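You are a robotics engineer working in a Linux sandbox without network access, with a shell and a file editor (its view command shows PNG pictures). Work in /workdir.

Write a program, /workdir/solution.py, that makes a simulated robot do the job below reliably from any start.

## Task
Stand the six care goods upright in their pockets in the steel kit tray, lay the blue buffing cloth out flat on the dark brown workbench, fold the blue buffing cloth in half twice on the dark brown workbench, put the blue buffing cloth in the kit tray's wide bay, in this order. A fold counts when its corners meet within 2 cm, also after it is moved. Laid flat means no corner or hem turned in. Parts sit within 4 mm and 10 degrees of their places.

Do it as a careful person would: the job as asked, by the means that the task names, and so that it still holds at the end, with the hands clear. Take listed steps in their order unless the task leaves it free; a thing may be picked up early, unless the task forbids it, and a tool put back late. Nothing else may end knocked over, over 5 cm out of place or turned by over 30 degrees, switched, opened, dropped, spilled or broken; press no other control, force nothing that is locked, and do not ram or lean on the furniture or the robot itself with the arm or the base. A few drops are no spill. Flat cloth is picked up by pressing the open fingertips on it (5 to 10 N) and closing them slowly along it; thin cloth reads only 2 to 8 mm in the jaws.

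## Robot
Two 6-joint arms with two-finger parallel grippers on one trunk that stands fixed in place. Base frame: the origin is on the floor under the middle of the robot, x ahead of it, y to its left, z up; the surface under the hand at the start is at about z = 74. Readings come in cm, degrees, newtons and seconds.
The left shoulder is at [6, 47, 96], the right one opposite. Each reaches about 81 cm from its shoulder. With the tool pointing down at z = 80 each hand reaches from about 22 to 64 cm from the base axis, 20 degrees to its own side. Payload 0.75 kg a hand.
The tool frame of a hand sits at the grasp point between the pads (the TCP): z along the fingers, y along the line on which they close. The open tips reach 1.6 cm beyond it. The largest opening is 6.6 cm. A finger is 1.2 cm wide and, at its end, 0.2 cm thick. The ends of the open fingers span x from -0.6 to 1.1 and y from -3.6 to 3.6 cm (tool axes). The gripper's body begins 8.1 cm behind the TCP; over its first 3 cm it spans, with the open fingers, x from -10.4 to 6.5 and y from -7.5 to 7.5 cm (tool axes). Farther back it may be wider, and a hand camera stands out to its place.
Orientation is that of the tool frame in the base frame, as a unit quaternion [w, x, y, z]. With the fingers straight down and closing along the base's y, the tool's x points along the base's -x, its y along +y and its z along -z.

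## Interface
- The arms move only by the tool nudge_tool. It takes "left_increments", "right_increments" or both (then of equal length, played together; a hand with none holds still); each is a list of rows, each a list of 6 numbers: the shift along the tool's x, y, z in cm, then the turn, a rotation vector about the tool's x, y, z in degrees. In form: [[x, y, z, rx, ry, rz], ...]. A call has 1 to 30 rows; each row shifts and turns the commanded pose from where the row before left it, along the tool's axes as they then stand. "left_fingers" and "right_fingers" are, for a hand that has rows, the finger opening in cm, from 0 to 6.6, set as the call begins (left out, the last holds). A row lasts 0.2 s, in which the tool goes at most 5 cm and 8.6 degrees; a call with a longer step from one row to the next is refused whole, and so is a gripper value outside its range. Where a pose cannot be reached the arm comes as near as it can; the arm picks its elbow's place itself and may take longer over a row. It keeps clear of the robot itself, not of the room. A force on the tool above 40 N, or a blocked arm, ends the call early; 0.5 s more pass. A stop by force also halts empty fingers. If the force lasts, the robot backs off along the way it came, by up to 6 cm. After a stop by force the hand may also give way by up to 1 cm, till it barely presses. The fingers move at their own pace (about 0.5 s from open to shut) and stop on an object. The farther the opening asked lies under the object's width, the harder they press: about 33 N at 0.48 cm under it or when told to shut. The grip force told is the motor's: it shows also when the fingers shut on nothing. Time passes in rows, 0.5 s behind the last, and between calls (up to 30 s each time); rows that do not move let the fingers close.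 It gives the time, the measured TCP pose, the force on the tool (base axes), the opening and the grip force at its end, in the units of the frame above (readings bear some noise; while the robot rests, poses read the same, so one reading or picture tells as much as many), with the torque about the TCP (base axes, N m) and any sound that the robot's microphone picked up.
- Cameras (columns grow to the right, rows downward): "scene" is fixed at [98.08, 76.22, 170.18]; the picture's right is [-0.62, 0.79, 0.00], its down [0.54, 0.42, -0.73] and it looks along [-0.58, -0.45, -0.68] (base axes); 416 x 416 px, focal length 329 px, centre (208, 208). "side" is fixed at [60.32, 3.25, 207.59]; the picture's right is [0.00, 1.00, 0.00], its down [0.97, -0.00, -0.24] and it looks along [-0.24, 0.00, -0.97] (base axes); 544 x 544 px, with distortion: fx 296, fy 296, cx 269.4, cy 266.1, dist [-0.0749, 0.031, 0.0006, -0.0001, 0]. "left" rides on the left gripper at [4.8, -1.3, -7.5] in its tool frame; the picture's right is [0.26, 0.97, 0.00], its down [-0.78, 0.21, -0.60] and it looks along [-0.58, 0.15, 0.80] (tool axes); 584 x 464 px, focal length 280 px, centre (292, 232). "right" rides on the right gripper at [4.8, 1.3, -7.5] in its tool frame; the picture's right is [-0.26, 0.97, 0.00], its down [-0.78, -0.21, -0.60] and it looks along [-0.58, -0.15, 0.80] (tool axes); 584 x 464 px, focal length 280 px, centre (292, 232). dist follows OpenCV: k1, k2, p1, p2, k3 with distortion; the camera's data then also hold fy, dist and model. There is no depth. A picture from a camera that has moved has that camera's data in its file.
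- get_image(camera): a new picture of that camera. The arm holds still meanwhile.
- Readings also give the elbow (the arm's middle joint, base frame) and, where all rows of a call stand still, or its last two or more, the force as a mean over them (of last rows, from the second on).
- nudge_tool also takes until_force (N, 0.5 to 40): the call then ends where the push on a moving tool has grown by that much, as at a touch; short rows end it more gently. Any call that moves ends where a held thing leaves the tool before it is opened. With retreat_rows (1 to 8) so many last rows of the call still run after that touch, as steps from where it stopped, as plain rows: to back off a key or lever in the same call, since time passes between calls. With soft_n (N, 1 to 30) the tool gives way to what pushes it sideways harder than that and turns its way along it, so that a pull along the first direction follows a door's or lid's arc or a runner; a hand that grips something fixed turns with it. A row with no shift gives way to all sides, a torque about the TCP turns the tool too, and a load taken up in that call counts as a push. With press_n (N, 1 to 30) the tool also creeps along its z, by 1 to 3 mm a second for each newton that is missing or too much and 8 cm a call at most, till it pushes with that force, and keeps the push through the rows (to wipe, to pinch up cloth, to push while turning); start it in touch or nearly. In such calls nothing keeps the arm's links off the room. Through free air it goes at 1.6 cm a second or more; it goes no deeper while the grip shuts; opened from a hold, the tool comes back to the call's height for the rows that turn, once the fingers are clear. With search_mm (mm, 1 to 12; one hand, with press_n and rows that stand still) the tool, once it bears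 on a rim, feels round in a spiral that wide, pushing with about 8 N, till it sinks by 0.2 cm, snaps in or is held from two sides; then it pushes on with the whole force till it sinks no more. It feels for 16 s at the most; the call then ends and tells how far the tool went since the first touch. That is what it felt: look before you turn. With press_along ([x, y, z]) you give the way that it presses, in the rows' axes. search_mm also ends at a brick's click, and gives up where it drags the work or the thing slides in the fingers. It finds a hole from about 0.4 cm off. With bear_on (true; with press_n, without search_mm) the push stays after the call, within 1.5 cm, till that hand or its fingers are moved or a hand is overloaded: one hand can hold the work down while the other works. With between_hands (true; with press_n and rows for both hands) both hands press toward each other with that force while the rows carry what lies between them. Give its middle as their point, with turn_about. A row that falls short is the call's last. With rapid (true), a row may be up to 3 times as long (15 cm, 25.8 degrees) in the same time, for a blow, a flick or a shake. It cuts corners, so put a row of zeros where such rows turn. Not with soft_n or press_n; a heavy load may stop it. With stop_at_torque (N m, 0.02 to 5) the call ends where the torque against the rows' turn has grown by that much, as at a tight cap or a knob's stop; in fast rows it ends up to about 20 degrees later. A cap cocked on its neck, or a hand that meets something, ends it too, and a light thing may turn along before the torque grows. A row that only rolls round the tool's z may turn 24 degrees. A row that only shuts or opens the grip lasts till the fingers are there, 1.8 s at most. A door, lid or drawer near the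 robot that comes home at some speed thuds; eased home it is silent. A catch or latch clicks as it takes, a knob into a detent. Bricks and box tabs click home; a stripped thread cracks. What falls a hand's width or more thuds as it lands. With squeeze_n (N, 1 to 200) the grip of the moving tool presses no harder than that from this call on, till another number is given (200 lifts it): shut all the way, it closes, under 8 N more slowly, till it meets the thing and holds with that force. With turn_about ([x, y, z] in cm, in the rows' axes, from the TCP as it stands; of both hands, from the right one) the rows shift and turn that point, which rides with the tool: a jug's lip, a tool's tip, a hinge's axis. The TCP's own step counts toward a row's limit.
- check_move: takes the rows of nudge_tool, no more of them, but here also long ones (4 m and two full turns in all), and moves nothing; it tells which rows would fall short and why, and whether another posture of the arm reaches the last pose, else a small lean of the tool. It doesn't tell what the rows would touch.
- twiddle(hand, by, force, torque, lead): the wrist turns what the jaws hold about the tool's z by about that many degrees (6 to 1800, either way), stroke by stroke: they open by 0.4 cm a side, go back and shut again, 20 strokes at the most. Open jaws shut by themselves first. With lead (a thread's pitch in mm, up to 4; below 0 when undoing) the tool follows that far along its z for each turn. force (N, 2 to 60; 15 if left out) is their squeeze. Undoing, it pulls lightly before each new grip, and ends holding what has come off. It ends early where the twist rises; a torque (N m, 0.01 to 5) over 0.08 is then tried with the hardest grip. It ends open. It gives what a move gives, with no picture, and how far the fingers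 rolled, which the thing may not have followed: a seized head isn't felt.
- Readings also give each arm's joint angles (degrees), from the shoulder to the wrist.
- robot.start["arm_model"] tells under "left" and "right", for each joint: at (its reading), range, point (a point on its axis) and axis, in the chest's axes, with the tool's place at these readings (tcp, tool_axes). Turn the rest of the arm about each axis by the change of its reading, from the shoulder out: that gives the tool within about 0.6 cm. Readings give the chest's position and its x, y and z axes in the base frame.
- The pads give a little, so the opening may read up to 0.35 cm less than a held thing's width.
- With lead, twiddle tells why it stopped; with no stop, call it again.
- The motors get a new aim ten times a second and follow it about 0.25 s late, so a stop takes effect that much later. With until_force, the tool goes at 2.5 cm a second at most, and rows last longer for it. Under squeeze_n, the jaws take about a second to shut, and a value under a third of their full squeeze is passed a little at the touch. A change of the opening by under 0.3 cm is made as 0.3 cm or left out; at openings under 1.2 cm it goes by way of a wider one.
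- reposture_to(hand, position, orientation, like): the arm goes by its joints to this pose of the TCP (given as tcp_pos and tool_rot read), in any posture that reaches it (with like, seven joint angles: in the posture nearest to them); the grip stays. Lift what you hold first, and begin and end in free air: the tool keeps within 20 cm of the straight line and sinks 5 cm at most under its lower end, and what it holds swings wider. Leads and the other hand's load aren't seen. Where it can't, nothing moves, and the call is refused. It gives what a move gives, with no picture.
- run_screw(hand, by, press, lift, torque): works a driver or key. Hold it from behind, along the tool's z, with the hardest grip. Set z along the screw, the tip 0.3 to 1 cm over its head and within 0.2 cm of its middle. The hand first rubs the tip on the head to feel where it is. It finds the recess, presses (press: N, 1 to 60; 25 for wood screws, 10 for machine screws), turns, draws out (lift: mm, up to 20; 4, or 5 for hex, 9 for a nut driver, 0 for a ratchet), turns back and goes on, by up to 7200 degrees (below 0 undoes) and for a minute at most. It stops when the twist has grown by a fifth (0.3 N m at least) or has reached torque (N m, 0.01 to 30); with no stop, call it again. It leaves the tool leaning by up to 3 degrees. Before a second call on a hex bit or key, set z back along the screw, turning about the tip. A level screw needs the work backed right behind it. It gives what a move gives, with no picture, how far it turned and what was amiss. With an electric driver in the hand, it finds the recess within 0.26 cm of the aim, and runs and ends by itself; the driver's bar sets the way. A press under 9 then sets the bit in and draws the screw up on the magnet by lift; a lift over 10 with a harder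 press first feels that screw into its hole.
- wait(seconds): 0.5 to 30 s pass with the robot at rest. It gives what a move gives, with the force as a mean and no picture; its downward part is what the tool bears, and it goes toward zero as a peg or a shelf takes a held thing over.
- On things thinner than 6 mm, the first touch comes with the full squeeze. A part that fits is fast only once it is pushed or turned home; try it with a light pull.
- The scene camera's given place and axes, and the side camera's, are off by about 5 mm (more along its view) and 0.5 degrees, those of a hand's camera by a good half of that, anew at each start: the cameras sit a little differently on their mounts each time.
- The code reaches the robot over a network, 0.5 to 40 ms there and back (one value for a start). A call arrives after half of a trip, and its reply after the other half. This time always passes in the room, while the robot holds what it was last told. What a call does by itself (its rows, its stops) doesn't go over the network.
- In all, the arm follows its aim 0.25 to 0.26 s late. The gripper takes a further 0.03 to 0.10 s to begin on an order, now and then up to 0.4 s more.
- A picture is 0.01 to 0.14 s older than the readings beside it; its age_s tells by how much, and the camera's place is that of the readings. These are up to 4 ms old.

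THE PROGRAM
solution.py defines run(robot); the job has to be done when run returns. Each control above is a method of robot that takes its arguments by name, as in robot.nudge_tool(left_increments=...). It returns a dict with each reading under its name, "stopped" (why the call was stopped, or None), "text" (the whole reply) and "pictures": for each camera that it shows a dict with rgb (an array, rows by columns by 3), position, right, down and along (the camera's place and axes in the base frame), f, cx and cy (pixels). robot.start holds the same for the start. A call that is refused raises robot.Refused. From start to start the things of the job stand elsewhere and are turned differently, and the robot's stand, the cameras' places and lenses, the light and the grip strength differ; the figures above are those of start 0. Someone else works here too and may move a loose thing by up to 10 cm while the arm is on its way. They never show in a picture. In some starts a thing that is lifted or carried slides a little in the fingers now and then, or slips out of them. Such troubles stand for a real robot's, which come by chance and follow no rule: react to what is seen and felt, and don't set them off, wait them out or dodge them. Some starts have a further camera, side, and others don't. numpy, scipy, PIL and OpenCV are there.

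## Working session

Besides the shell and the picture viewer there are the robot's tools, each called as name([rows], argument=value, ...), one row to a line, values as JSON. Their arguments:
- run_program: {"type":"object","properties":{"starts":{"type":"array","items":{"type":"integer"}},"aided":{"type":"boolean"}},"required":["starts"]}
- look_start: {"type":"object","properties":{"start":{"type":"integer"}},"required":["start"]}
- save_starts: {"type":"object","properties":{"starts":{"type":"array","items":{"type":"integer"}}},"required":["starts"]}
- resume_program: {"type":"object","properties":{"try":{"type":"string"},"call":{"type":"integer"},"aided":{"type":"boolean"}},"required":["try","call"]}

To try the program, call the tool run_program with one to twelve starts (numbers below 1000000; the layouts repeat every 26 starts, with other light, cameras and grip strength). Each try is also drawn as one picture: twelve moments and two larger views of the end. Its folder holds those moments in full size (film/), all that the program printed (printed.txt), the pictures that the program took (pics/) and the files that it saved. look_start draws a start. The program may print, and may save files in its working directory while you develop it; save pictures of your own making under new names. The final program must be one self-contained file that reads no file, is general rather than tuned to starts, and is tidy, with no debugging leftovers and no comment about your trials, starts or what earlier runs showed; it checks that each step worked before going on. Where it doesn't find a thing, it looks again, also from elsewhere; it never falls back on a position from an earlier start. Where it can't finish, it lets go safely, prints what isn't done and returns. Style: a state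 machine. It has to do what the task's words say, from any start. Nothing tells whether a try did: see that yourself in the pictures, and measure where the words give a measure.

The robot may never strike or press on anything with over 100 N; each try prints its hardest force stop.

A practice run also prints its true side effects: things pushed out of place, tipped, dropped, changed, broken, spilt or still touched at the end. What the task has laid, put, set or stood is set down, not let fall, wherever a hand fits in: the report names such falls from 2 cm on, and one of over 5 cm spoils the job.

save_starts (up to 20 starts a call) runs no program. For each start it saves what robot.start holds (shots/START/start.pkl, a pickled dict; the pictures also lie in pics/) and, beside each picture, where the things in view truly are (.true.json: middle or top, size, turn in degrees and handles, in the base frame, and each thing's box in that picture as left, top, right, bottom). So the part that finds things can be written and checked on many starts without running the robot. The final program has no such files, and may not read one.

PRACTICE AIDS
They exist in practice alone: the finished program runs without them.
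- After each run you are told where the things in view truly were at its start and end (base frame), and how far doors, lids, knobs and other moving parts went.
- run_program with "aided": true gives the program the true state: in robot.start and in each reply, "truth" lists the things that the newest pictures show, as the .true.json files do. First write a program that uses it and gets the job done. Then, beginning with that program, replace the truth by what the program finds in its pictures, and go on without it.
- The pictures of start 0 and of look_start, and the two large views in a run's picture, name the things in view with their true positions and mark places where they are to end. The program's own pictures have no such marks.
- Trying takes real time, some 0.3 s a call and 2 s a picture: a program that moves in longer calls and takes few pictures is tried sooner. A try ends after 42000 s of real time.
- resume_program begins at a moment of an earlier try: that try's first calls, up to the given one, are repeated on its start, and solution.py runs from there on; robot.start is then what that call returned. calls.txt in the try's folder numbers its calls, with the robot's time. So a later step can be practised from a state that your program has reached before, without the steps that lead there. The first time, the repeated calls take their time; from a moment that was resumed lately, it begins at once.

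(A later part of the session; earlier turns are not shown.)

```bash
cd /workdir && ls && cat opts.txt && cat variants.txt && wc -l src/*.py
```

```text
allsim.sh
an.py
bak
bay.py
ck
cl.sh
dry.py
ed.py
exp
fit1.pkl
fit1.py
fit2.pkl
fit2.py
fit3.py
fit4.py
lay.py
look.sh
mk.sh
mkstate.py
mont.py
multi.sh
off.py
opts.txt
pdiag.py
pics
plan_test.py
runs
sh.py
shots
show.sh
sidecrop.py
sim.py
sm.sh
solution.py
src
st.py
start0
t.py
t1.py
t2.py
tsheet.py
two.py
v
variants.txt
wv.py
z.py
zm.py
goods=0,gate=0,once=1,real=900
list=[(4.6,6.6,3.3),(3.6,5.0,2.4),(5.6,6.6,2.8),(2.6,6.6,2.2)]
   182 src/a_base.py
   192 src/b_cam.py
   370 src/c_arm.py
   289 src/d_tray.py
    36 src/dev.py
    86 src/dev2.py
   134 src/dev3.py
   224 src/e_goods.py
   351 src/f_plan.py
   157 src/g_sheet.py
   361 src/h_hold.py
   295 src/i_lay.py
   384 src/j_job.py
   268 src/k_cloth.py
  3329 total
```

```bash
cd /workdir && cat exp/q1.py && cat src/h_hold.py
```

```text
def lab(self):
    body,sheet,world,hands=self.body,self.sheet,self.world,self.hands
    frame,size=sheet.rectangle()
    far,left=np.sign(frame.R[:,0]@self.open_side),np.sign(frame.R[:,1]@self.open_end)
    corner,inward,side=sheet.corner(far,left)[0],-left*frame.R[:,1],far*frame.R[:,0]
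    way=unit(inward-side); g=types.SimpleNamespace(hem=corner,inward=way,side=np.cross(UP,way),arm=self.left)
    arm=self.right; body.park(self.left)
    shift=hands.sight(sheet,Pinch(world,arm,corner+4.6*way,heading(way)+180,20.0),corner,6.0)
    grip=FaceGrip(world,self.left,arm,corner,inward,side,0.0,90,-25*far)
    body.travel(self.left,self.left.joints_for(grip.lower_tip(-9,8),np.zeros(6)),86); body.move(self.left,[grip.lower_tip(-6,2.5)],2.5)
    CLOTH('in start',g)
    for deep,wide,narrow in V['list']:
        p=Pinch(world,arm,corner+shift+deep*way,heading(way)+180,20.0)
        body.move(self.left,[grip.lower_tip(-9.5,4)],2.5)
        hands.press(p,wide,5.5); body.follow({arm:[arm.goal]*2},narrow,free=False,squeeze_n=200); CLOTH('in held %s'%((deep,wide,narrow),),g)
        body.move(arm,[p.tool.shifted(1.3*UP)],1.0,narrow+0.5,free=False); body.move(arm,[p.tool.shifted(4*UP),p.tool.shifted(12*UP+8*way)],1.5,OPEN,free=False)
        body.move(self.left,[grip.lower_tip(-4,1.5)],2.5); CLOTH('in free',g); body.move(self.left,[grip.lower_tip(-9.5,4)],2.5)
        hands.press(p,narrow+0.3,4.5); body.follow({arm:[arm.goal]*2},OPEN,free=False); body.move(arm,[p.tool.shifted(5*UP)],1.5,free=False)
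    CLOTH('in undone',g)
import types
lab.__name__='stow'; ClothJob.stow=lab


# ---------------------------------------------------------------- holding the cloth

FINGERTIP = vec(0.35, 0, TIP)
JOINT_SOFTNESS = vec(0.16, 0.16, 0.19, 0.5, 0.5, 0.5)
LEANS = np.arange(0.0, 72.0)
SPREAD, SWEEP = 4.0, 1.5


def tips_at(point, R):
    return Pose(point - R @ FINGERTIP, R)


def lean_needed(arm, point, R, axis, reach):
    """The least turn of the tool about `axis` through its tips that brings the wrist within `reach`."""
    back = R @ (arm.model.wrist - FINGERTIP)
    along, angles = axis * (axis @ back), np.radians(LEANS)[:, None]
    wrists = point + along + (back - along) * np.cos(angles) + np.cross(axis, back) * np.sin(angles)
    wrists = arm.base_fault(arm.errors).local(wrists)
    bent = arm.model.posture(wrists)[:, 1] - arm.errors[1] < arm.model.limits[1, 1] - 2.5
    easy = bent & (np.linalg.norm(wrists - arm.shoulder, axis=1) < reach)
    return LEANS[easy.argmax() if easy.any() else -1]


def reaching(arm, point, R):
    """The tool with its tips at the point and axes R, leaning away from its shoulder as far as it has to."""
    axis = np.cross(unit(flat(point - arm.shoulder)), UP)
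    return tips_at(point, turn(lean_needed(arm, point, R, axis, 57.0) * axis) @ R)


@functools.lru_cache(maxsize=None)
def gripper_tree():
    return spatial.cKDTree(gripper_cloud(SPREAD))


def arms_apart(joints):
    """The gap between the arms at the given joint angles."""
    if len(joints) < 2:
        return np.inf
    tools = [arm.tool_at(q) for arm, q in joints.items()]
    limbs = [np.linspace(tool.apply(arm.model.wrist), arm.model.chain(q + arm.errors[:6])[1][2], 7)
             for tool, (arm, q) in zip(tools, joints.items())]
    hands = gripper_tree().query(tools[0].local(tools[1].apply(gripper_cloud(SPREAD))))[0].min()
    forearms = [gripper_tree().query(tool.local(limb))[0].min() - 5.5 for tool, limb in zip(tools, limbs[::-1])]
    return min(hands, *forearms, spatial.distance.cdist(*limbs).min() - 11)


def passage(world, joints, stages, room=0.3, opening=3.0):
    """The arms' joints after they have gone from `joints` through stages of poses, or None if they cannot."""
    joints = dict(joints)
    for stage in stages:
        for arm, pose in zip(joints, stage):
            path = arm.line([pose], 3.0, seed=joints[arm])
            if path is None or any(q[4] < 10 or abs(q[5]) > 172 for q in path):
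                WHY['joints ' + arm.side] += 1
                return None
            if world.gaps(pose.apply(gripper_cloud(opening)))[1:].min() < room:
                WHY['room %s %s' % (arm.side, 'walls foam plate bin rags t t t t t t t'.split()[world.gaps(pose.apply(gripper_cloud(opening)))[1:].argmin()])] += 1
                return None
            joints[arm] = path[-1]
        if arms_apart(joints) < 1.5:
            WHY['apart'] += 1
            return None
    return joints


class Pinch:
    """How a hand sets its open fingertips on the cloth round a point, with its camera facing `yaw`.

    It leans about the line of its fingertips as far as reach and room ask; `joints` is None where no lean will do."""

    def __init__(self, world, arm, point, yaw, eye_distance=18.0):
        self.world, self.arm, self.point, self.yaw, self.eye_distance = world, arm, on_bench(point), yaw, eye_distance
        self.level, ahead = pointing_down(yaw), direction(yaw)
        axis = np.cross(ahead * np.sign(ahead @ (self.point - arm.shoulder)), UP)
        least, self.joints = lean_needed(arm, self.point, self.level, axis, 57.5), None
        for self.lean in [lean for lean in (least, least + 10, least + 20, least + 30) if lean <= 48] + [-12, -24] * int(least == 0):
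            R = turn(self.lean * axis) @ self.level
            edge = vec(0.5 * np.clip(-R[2, 0] / 0.15, -1, 1), 0, 0)
            self.tool = Pose(self.point + 0.2 * UP - R @ (FINGERTIP + edge), R)
            self.gap = min(world.gaps(self.tool.apply(gripper_cloud(SPREAD)))[1:].min(), self.tool.apply(GRIPPER[-8:])[:, 2].min() - BENCH - 0.8)
            self.joints = arm.joints_for(self.tool, np.zeros(6)) if self.gap > 0.8 else None
            if self.joints is not None:
                break

    def shifted(self, shift):
        return Pinch(self.world, self.arm, self.point + shift, self.yaw, self.eye_distance)

    def sideways(self, way):
        """The direction in which the fingers close, as far as it goes that way."""
        closing = self.level[:, 1]
        return closing * np.clip(1.5 * closing @ unit(way), -1, 1)

    def pressing(self, force):
        """Joints at which the fingertips bear down with about that force."""
        return self.joints - 0.46 * force * JOINT_SOFTNESS * self.arm.model.jacobian(self.joints)[1][2]

    def lookout_joints(self):
        """Joints above the pinch at which the camera looks at its place, or None."""
        tool = Pose(self.point - self.tool.R @ self.arm.mount.apply(self.eye_distance * unit((0, -0.4, 1))), self.tool.R)
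        for height in (8, 11, 14):
            tool = tool.shifted(over(BENCH + height, tool.apply(FINGERTIP)[2]) * UP)
            if self.world.gaps(tool.apply(gripper_cloud(OPEN))).min() > 1.0:
                return self.arm.joints_for(tool, self.joints)
        return None

    def cost(self):
        """How awkward the pinch is; infinite where the hand does not reach or fit, with some reach to spare."""
        if self.joints is None or abs(self.joints[5]) > 165 or self.joints[4] < 12 or self.lookout_joints is None \
                or self.shifted(1.8 * unit(flat(self.point - self.arm.shoulder))).joints is None:
            return np.inf
        return (self.lean / 25) ** 2 + 0.6 * over(2.5, self.gap) + over(abs(self.joints[5]), 90) / 60


class Carry:
    """One or two hands that carry the cloth together, to stations: their middle's x, y and z, their turn and their span.

    A single hand leads the cloth away from a point `behind` it."""

    def __init__(self, pinches, behind=None):
        self.pinches, self.arms = pinches, [pinch.arm for pinch in pinches]
        self.behind = behind
        self.middle = np.mean([pinch.point for pinch in pinches], axis=0)
        self.line = pinches[0].point - (pinches[-1].point if behind is None else behind)
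        self.station = vec(*self.middle[:2], BENCH + 2.2, 0, norm(pinches[0].point - pinches[-1].point))

    def tips(self, station):
        return [station[:3] + about_z(station[3]) @ unit(pinch.point - self.middle) * station[4] / 2 for pinch in self.pinches]

    def stages(self, stations, step=4.0):
        """The tools' poses on the way through the stations."""
        fine = [self.station]
        for end in stations:
            change = np.abs(end - fine[-1])
            fine += list(np.linspace(fine[-1], end, int(max(norm(change[:3]), change[3] / 3, change[4] / 2) / step) + 2)[1:])
        return [[reaching(pinch.arm, tip, about_z(station[3]) @ pinch.level) for pinch, tip in zip(self.pinches, self.tips(station))]
                for station in fine[1:]]

    def passable(self, world, stations):
        return passage(world, {pinch.arm: pinch.joints for pinch in self.pinches}, self.stages(stations, 6.0)) is not None


class FaceGrip:
    """How a hand takes all the layers of a folded cloth at an open corner, `inset` from its `side`.

    A stroke raises the end into an arch. The hand then lies over, slides its lower finger in under the arch and shuts."""

    ROLL, GAPE, DEPTH, ARCH, ON, LIFT = 50.0, 4.2, 2.4, 3.3, 1.0, 2.4

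    def __init__(self, world, arm, stroker, corner, inward, side, inset, facing, askew):
        self.world, self.arm, self.corner, self.inward, self.side, self.inset = world, arm, corner, inward, side, inset
        self.facing, self.askew = facing, askew
        self.hem, self.way = corner - inset * side, about_z(askew) @ inward
        deep = (1.4 + OPEN / 2 * abs(self.way @ side)) / (self.way @ inward)
        self.stroke = Pinch(world, stroker, self.hem + deep * self.way, heading(self.way) + 180 * (stroker is not arm), 20.0)
        self.level = pointing_down(heading(self.way) + facing)
        self.axis = np.cross(self.way, UP)

    def shifted(self, shift):
        return FaceGrip(self.world, self.arm, self.stroke.arm, self.corner + shift, self.inward, self.side, self.inset, self.facing, self.askew)

    def pose(self, point, roll, spin=0.0):
        """The tool with its tips at a point, lying over by `roll` and turned about the vertical by `spin`."""
        return reaching(self.arm, point, about_z(spin) @ turn(roll * self.axis) @ self.level)

    def lower_tip(self, depth, height, shut=False):
        """The tool lying over with its lower fingertip so far inside the hem and above the bench."""
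        R = turn((48 if shut else self.ROLL) * self.axis) @ self.level
        tip = self.hem + depth * self.way + height * UP
        return Pose(tip - R @ (FINGERTIP + vec(0, 0 if shut else -np.sign(R[2, 1]) * self.GAPE / 2, 0)), R)

    def tip_of(self, tool):
        """How far inside the hem and above the bench the open tool's lower fingertip is."""
        tip = tool.apply(FINGERTIP + vec(0, -np.sign(tool.R[2, 1]) * self.GAPE / 2, 0)) - self.hem
        return vec(tip @ self.way, tip[2])

    def lying_over(self):
        turned = reaching(self.arm, self.hem - 3 * self.way + 5 * UP, turn(0.5 * self.ROLL * self.axis) @ self.level)
        return [turned, self.lower_tip(-2.2, 1.5), self.lower_tip(-1.6, 0.5)]

    def sliding_in(self):
        return [self.lower_tip(-1.1, -0.1), self.lower_tip(self.DEPTH, 0.5)]

    def shut(self):
        return self.lower_tip(self.DEPTH + self.ON, self.LIFT, True)

    def joints_when_shut(self):
        """The joints at the end of the grip, or None if the hand does not reach or fit on the way there."""
        if not np.isfinite(self.stroke.cost):
            WHY['stroke ' + self.arm.side] += 1
            return None
        poses = [*self.lying_over(), *self.sliding_in(), self.shut()]
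        joints = self.arm.joints_for(poses[0], np.zeros(6))
        return None if joints is None else passage(self.world, {self.arm: joints}, [[pose] for pose in poses], 1.0)


class Hands:
    """What the hands do with the cloth."""

    def __init__(self, body):
        self.body = body
        self.taken_at = {}

    def look_for(self, sheet, arm, joints, point, radius):
        """Look from these joints. Returns the view and how far from its charted place it shows the cloth round a point."""
        self.body.rise(arm, 82)
        self.body.travel(arm, joints, 86, OPEN)
        view = self.body.look(arm)
        shift = sheet.offset(view, point, radius)
        if shift is None:
            raise Trouble("the cloth does not lie as it was seen")
        return view, shift

    def glance(self, sheet, arm, point):
        """How far from its charted place a hand sees the cloth round a point, from the nearest viewpoint."""
        joints = next(arm.viewpoints(point, (20, 24, 28, 33), 81), None)
        if joints is None:
            raise Trouble("the %s hand cannot see the cloth" % arm.side)
        self.body.park(self.body.other(arm))
        return self.look_for(sheet, arm, joints, point, 6.0)[1]

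    def sight(self, sheet, pinch, point, radius, on_line=False):
        """The same from above a pinch, across it by the white line there if the pinch is to be on one."""
        view, shift = self.look_for(sheet, pinch.arm, pinch.lookout_joints, point, radius)
        return shift + white_line(view, pinch.point + shift, unit(pinch.point - point)) if on_line else shift

    def press(self, pinch, opening, force):
        body, arm = self.body, pinch.arm
        if pinch.joints is None:
            raise Trouble("the %s hand does not reach the cloth" % arm.side)
        body.move(arm, [pinch.tool.shifted(4 * UP), pinch.tool.shifted(1.2 * UP)], 2.5, opening)
        body.settle([arm], 0.22)
        self.slide([pinch], None, force)
        P('  pressed', arm.side, 'lean', pinch.lean, (arm.tool.p - pinch.tool.p).round(1), 'F', arm.force[2])

    def slide(self, pinches, opening, force):
        """Set the fingers' opening while the hands go on to pinches close by, bearing down."""
        paths = {pinch.arm: np.linspace(pinch.arm.goal, pinch.pressing(force), 5)[1:] for pinch in pinches}
        self.body.follow(paths, opening, free=False, squeeze_n=60)

    def pinch(self, pinch, inward):
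        """Press the open fingertips on the cloth, draw the outer one to the inner one and lift a little. Returns the pinch then."""
        body, arm = self.body, pinch.arm
        shut = pinch.shifted(pinch.sideways(inward) * SPREAD / 2)
        shut = pinch if shut.joints is None else shut
        for force in (7, 9):
            self.press(pinch, SPREAD, force)
            self.taken_at[arm] = shut.tool
            with contextlib.suppress(Slip):
                self.slide([shut], 0.0, force)
            with contextlib.suppress(Slip):
                body.move(arm, [shut.tool.shifted(2 * UP)], 1.0, 0.0, free=False)
            P('  pinched', arm.side, arm.opening)
            if self.holding(arm):
                return shut
        raise Trouble("the %s hand does not get hold of the cloth" % arm.side)

    def arch(self, grip):
        """Gather the end into an arch that is high enough to stand by itself."""
        body, arm = self.body, grip.stroke.arm
        self.press(grip.stroke, OPEN, 5.5)
        body.follow({arm: [arm.goal] * 2}, grip.ARCH, free=False, squeeze_n=200)
        body.move(arm, [grip.stroke.tool.shifted(1.3 * UP)], 1.0, grip.ARCH + 0.5, free=False)
        body.move(arm, [grip.stroke.tool.shifted(3.5 * UP)], 1.5, OPEN, free=False)

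    def slide_under(self, grip):
        """Feel for the bench with the lower finger, and slide it along the bench in under the arch."""
        body, arm = self.body, grip.arm
        body.settle([arm], 0.2)
        CLOTH('arch', grip)
        body.move(arm, [grip.lower_tip(-1.4, -0.8)], 0.4, free=False)
        floor = grip.tip_of(arm.tool)[1]
        P('  touch', grip.tip_of(arm.tool), arm.force)
        body.move(arm, [grip.lower_tip(-1.2, floor - 0.25), grip.lower_tip(grip.DEPTH - 1.1, floor - 0.25)], 0.5, free=False)
        P('  slid', grip.tip_of(arm.tool), arm.force)
        lag = np.clip(grip.DEPTH - 1.1 - grip.tip_of(arm.tool)[0], 0, 1.2)
        body.move(arm, [grip.lower_tip(grip.DEPTH - 1.1 + lag, floor - 0.1), grip.lower_tip(grip.DEPTH + lag / 2, floor + 0.6)], 0.5, free=False)
        P('  in', grip.tip_of(arm.tool))

    def shut_on(self, grip):
        body, arm = self.body, grip.arm
        if grip.LIFT > 2:
            body.follow({arm: arm.line([grip.lower_tip(grip.DEPTH + grip.ON, grip.LIFT - 0.3)], 1.0, 3)}, free=False)
        body.follow({arm: arm.line([grip.shut()], 1.0, 3)}, 0.0, free=False)
        self.taken_at[arm] = grip.shut()
        CLOTH('shut %.2f' % arm.opening, grip)

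    def take_by_faces(self, sheet, grip):
        """Take a folded cloth's end by its faces, each hand after a look of its own. Returns the grip as it was made."""
        body, arm, stroker = self.body, grip.arm, grip.stroke.arm
        own = None if stroker is arm else self.glance(sheet, arm, grip.corner)
        body.park(body.other(stroker))
        stroked = grip.shifted(self.sight(sheet, grip.stroke, grip.corner, 6.0))
        self.arch(stroked)
        grip = stroked if own is None else grip.shifted(own)
        if own is not None:
            body.park(stroker)
            body.travel(arm, arm.joints_for(grip.lying_over()[0].shifted(5 * UP), np.zeros(6)), 86)
        body.move(arm, grip.lying_over(), 2.5, grip.GAPE)
        self.slide_under(grip)
        self.shut_on(grip)
        return grip

    def holding(self, arm, least=0.08):
        return arm in self.taken_at and least < arm.opening < 2.0

    def carry(self, carry, stations, step=2.5):
        self.body.move_both(dict(zip(carry.arms, zip(*carry.stages(stations)))), step, free=False)
        carry.station = stations[-1]
        if not all(self.holding(arm) for arm in carry.arms):
            raise Trouble("the cloth has left the fingers")

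    def stretch(self, carry, step, most):
        """Part the hands until the cloth between them holds them back; returns their span then."""
        while True:
            span = norm(np.subtract(*[arm.tool.apply(FINGERTIP) for arm in carry.arms]))
            P('  span %.1f lag %.2f' % (span, carry.station[4] - span))
            if carry.station[4] - span > 0.75 or carry.station[4] + step > most:
                return span
            self.carry(carry, [carry.station + vec(0, 0, 0, 0, step)])

    def iron(self, strokes):
        """Land the fingertips and part them under pressure, so that the pinched pleats lie flat again."""
        fitting = [all(pinch.joints is not None for pinch in stroke) for stroke in strokes]
        P('  iron', fitting)
        self.body.move_both({landed.arm: [reaching(landed.arm, landed.point + 1.2 * UP, landed.level) if not fits
                                          else landed.tool.shifted(0.4 * UP)] for (landed, _), fits in zip(strokes, fitting)}, 1.5, free=False)
        for pinches, opening in zip(zip(*itertools.compress(strokes, fitting)), (None, SPREAD + 0.4)):
            self.slide(pinches, opening, 4)

    def let_go(self, carry, opening):
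        """Open the fingers and draw them up and away."""
        self.body.set_fingers(carry.arms, opening)
        self.taken_at.clear()
        paths = {}
        for arm, tip in zip(carry.arms, carry.tips(carry.station)):
            tool, away = arm.tool_at(arm.goal), unit(flat(arm.shoulder - tip))
            paths[arm] = [tool.shifted(3 * UP + away), tool.shifted(10 * UP + 5 * away)]
        self.body.move_both(paths, 1.5, free=False)

    def put_back(self):
        """Lower what the hands hold to where they took it, let go, and rise."""
        body = self.body
        tools = {arm: tool for arm, tool in self.taken_at.items() if self.holding(arm, 0.02)}
        if tools:
            above = lambda arm: tools[arm].shifted(max(arm.tool.p[2] - tools[arm].p[2], 2) * UP)
            far = [arm for arm in tools if norm(flat(arm.tool.p - tools[arm].p)) > 8]
            if far and len(tools) == 1:
                body.rise(far[0], BENCH + 29)
            for stage in (above, lambda arm: tools[arm].shifted(0.8 * UP)):
                goals = {arm: arm.joints_for(stage(arm), np.zeros(6)) for arm in tools}
                if all(q is not None for q in goals.values()):
                    count = max(len(arm.sweep(q)) for arm, q in goals.items())
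                    body.follow({arm: np.linspace(arm.goal, q, 2 * count + 1)[1:] for arm, q in goals.items()}, free=False)
        body.set_fingers(body.arms, SPREAD, squeeze_n=200)
        self.taken_at.clear()
        for arm in body.arms:
            body.rise(arm)
```

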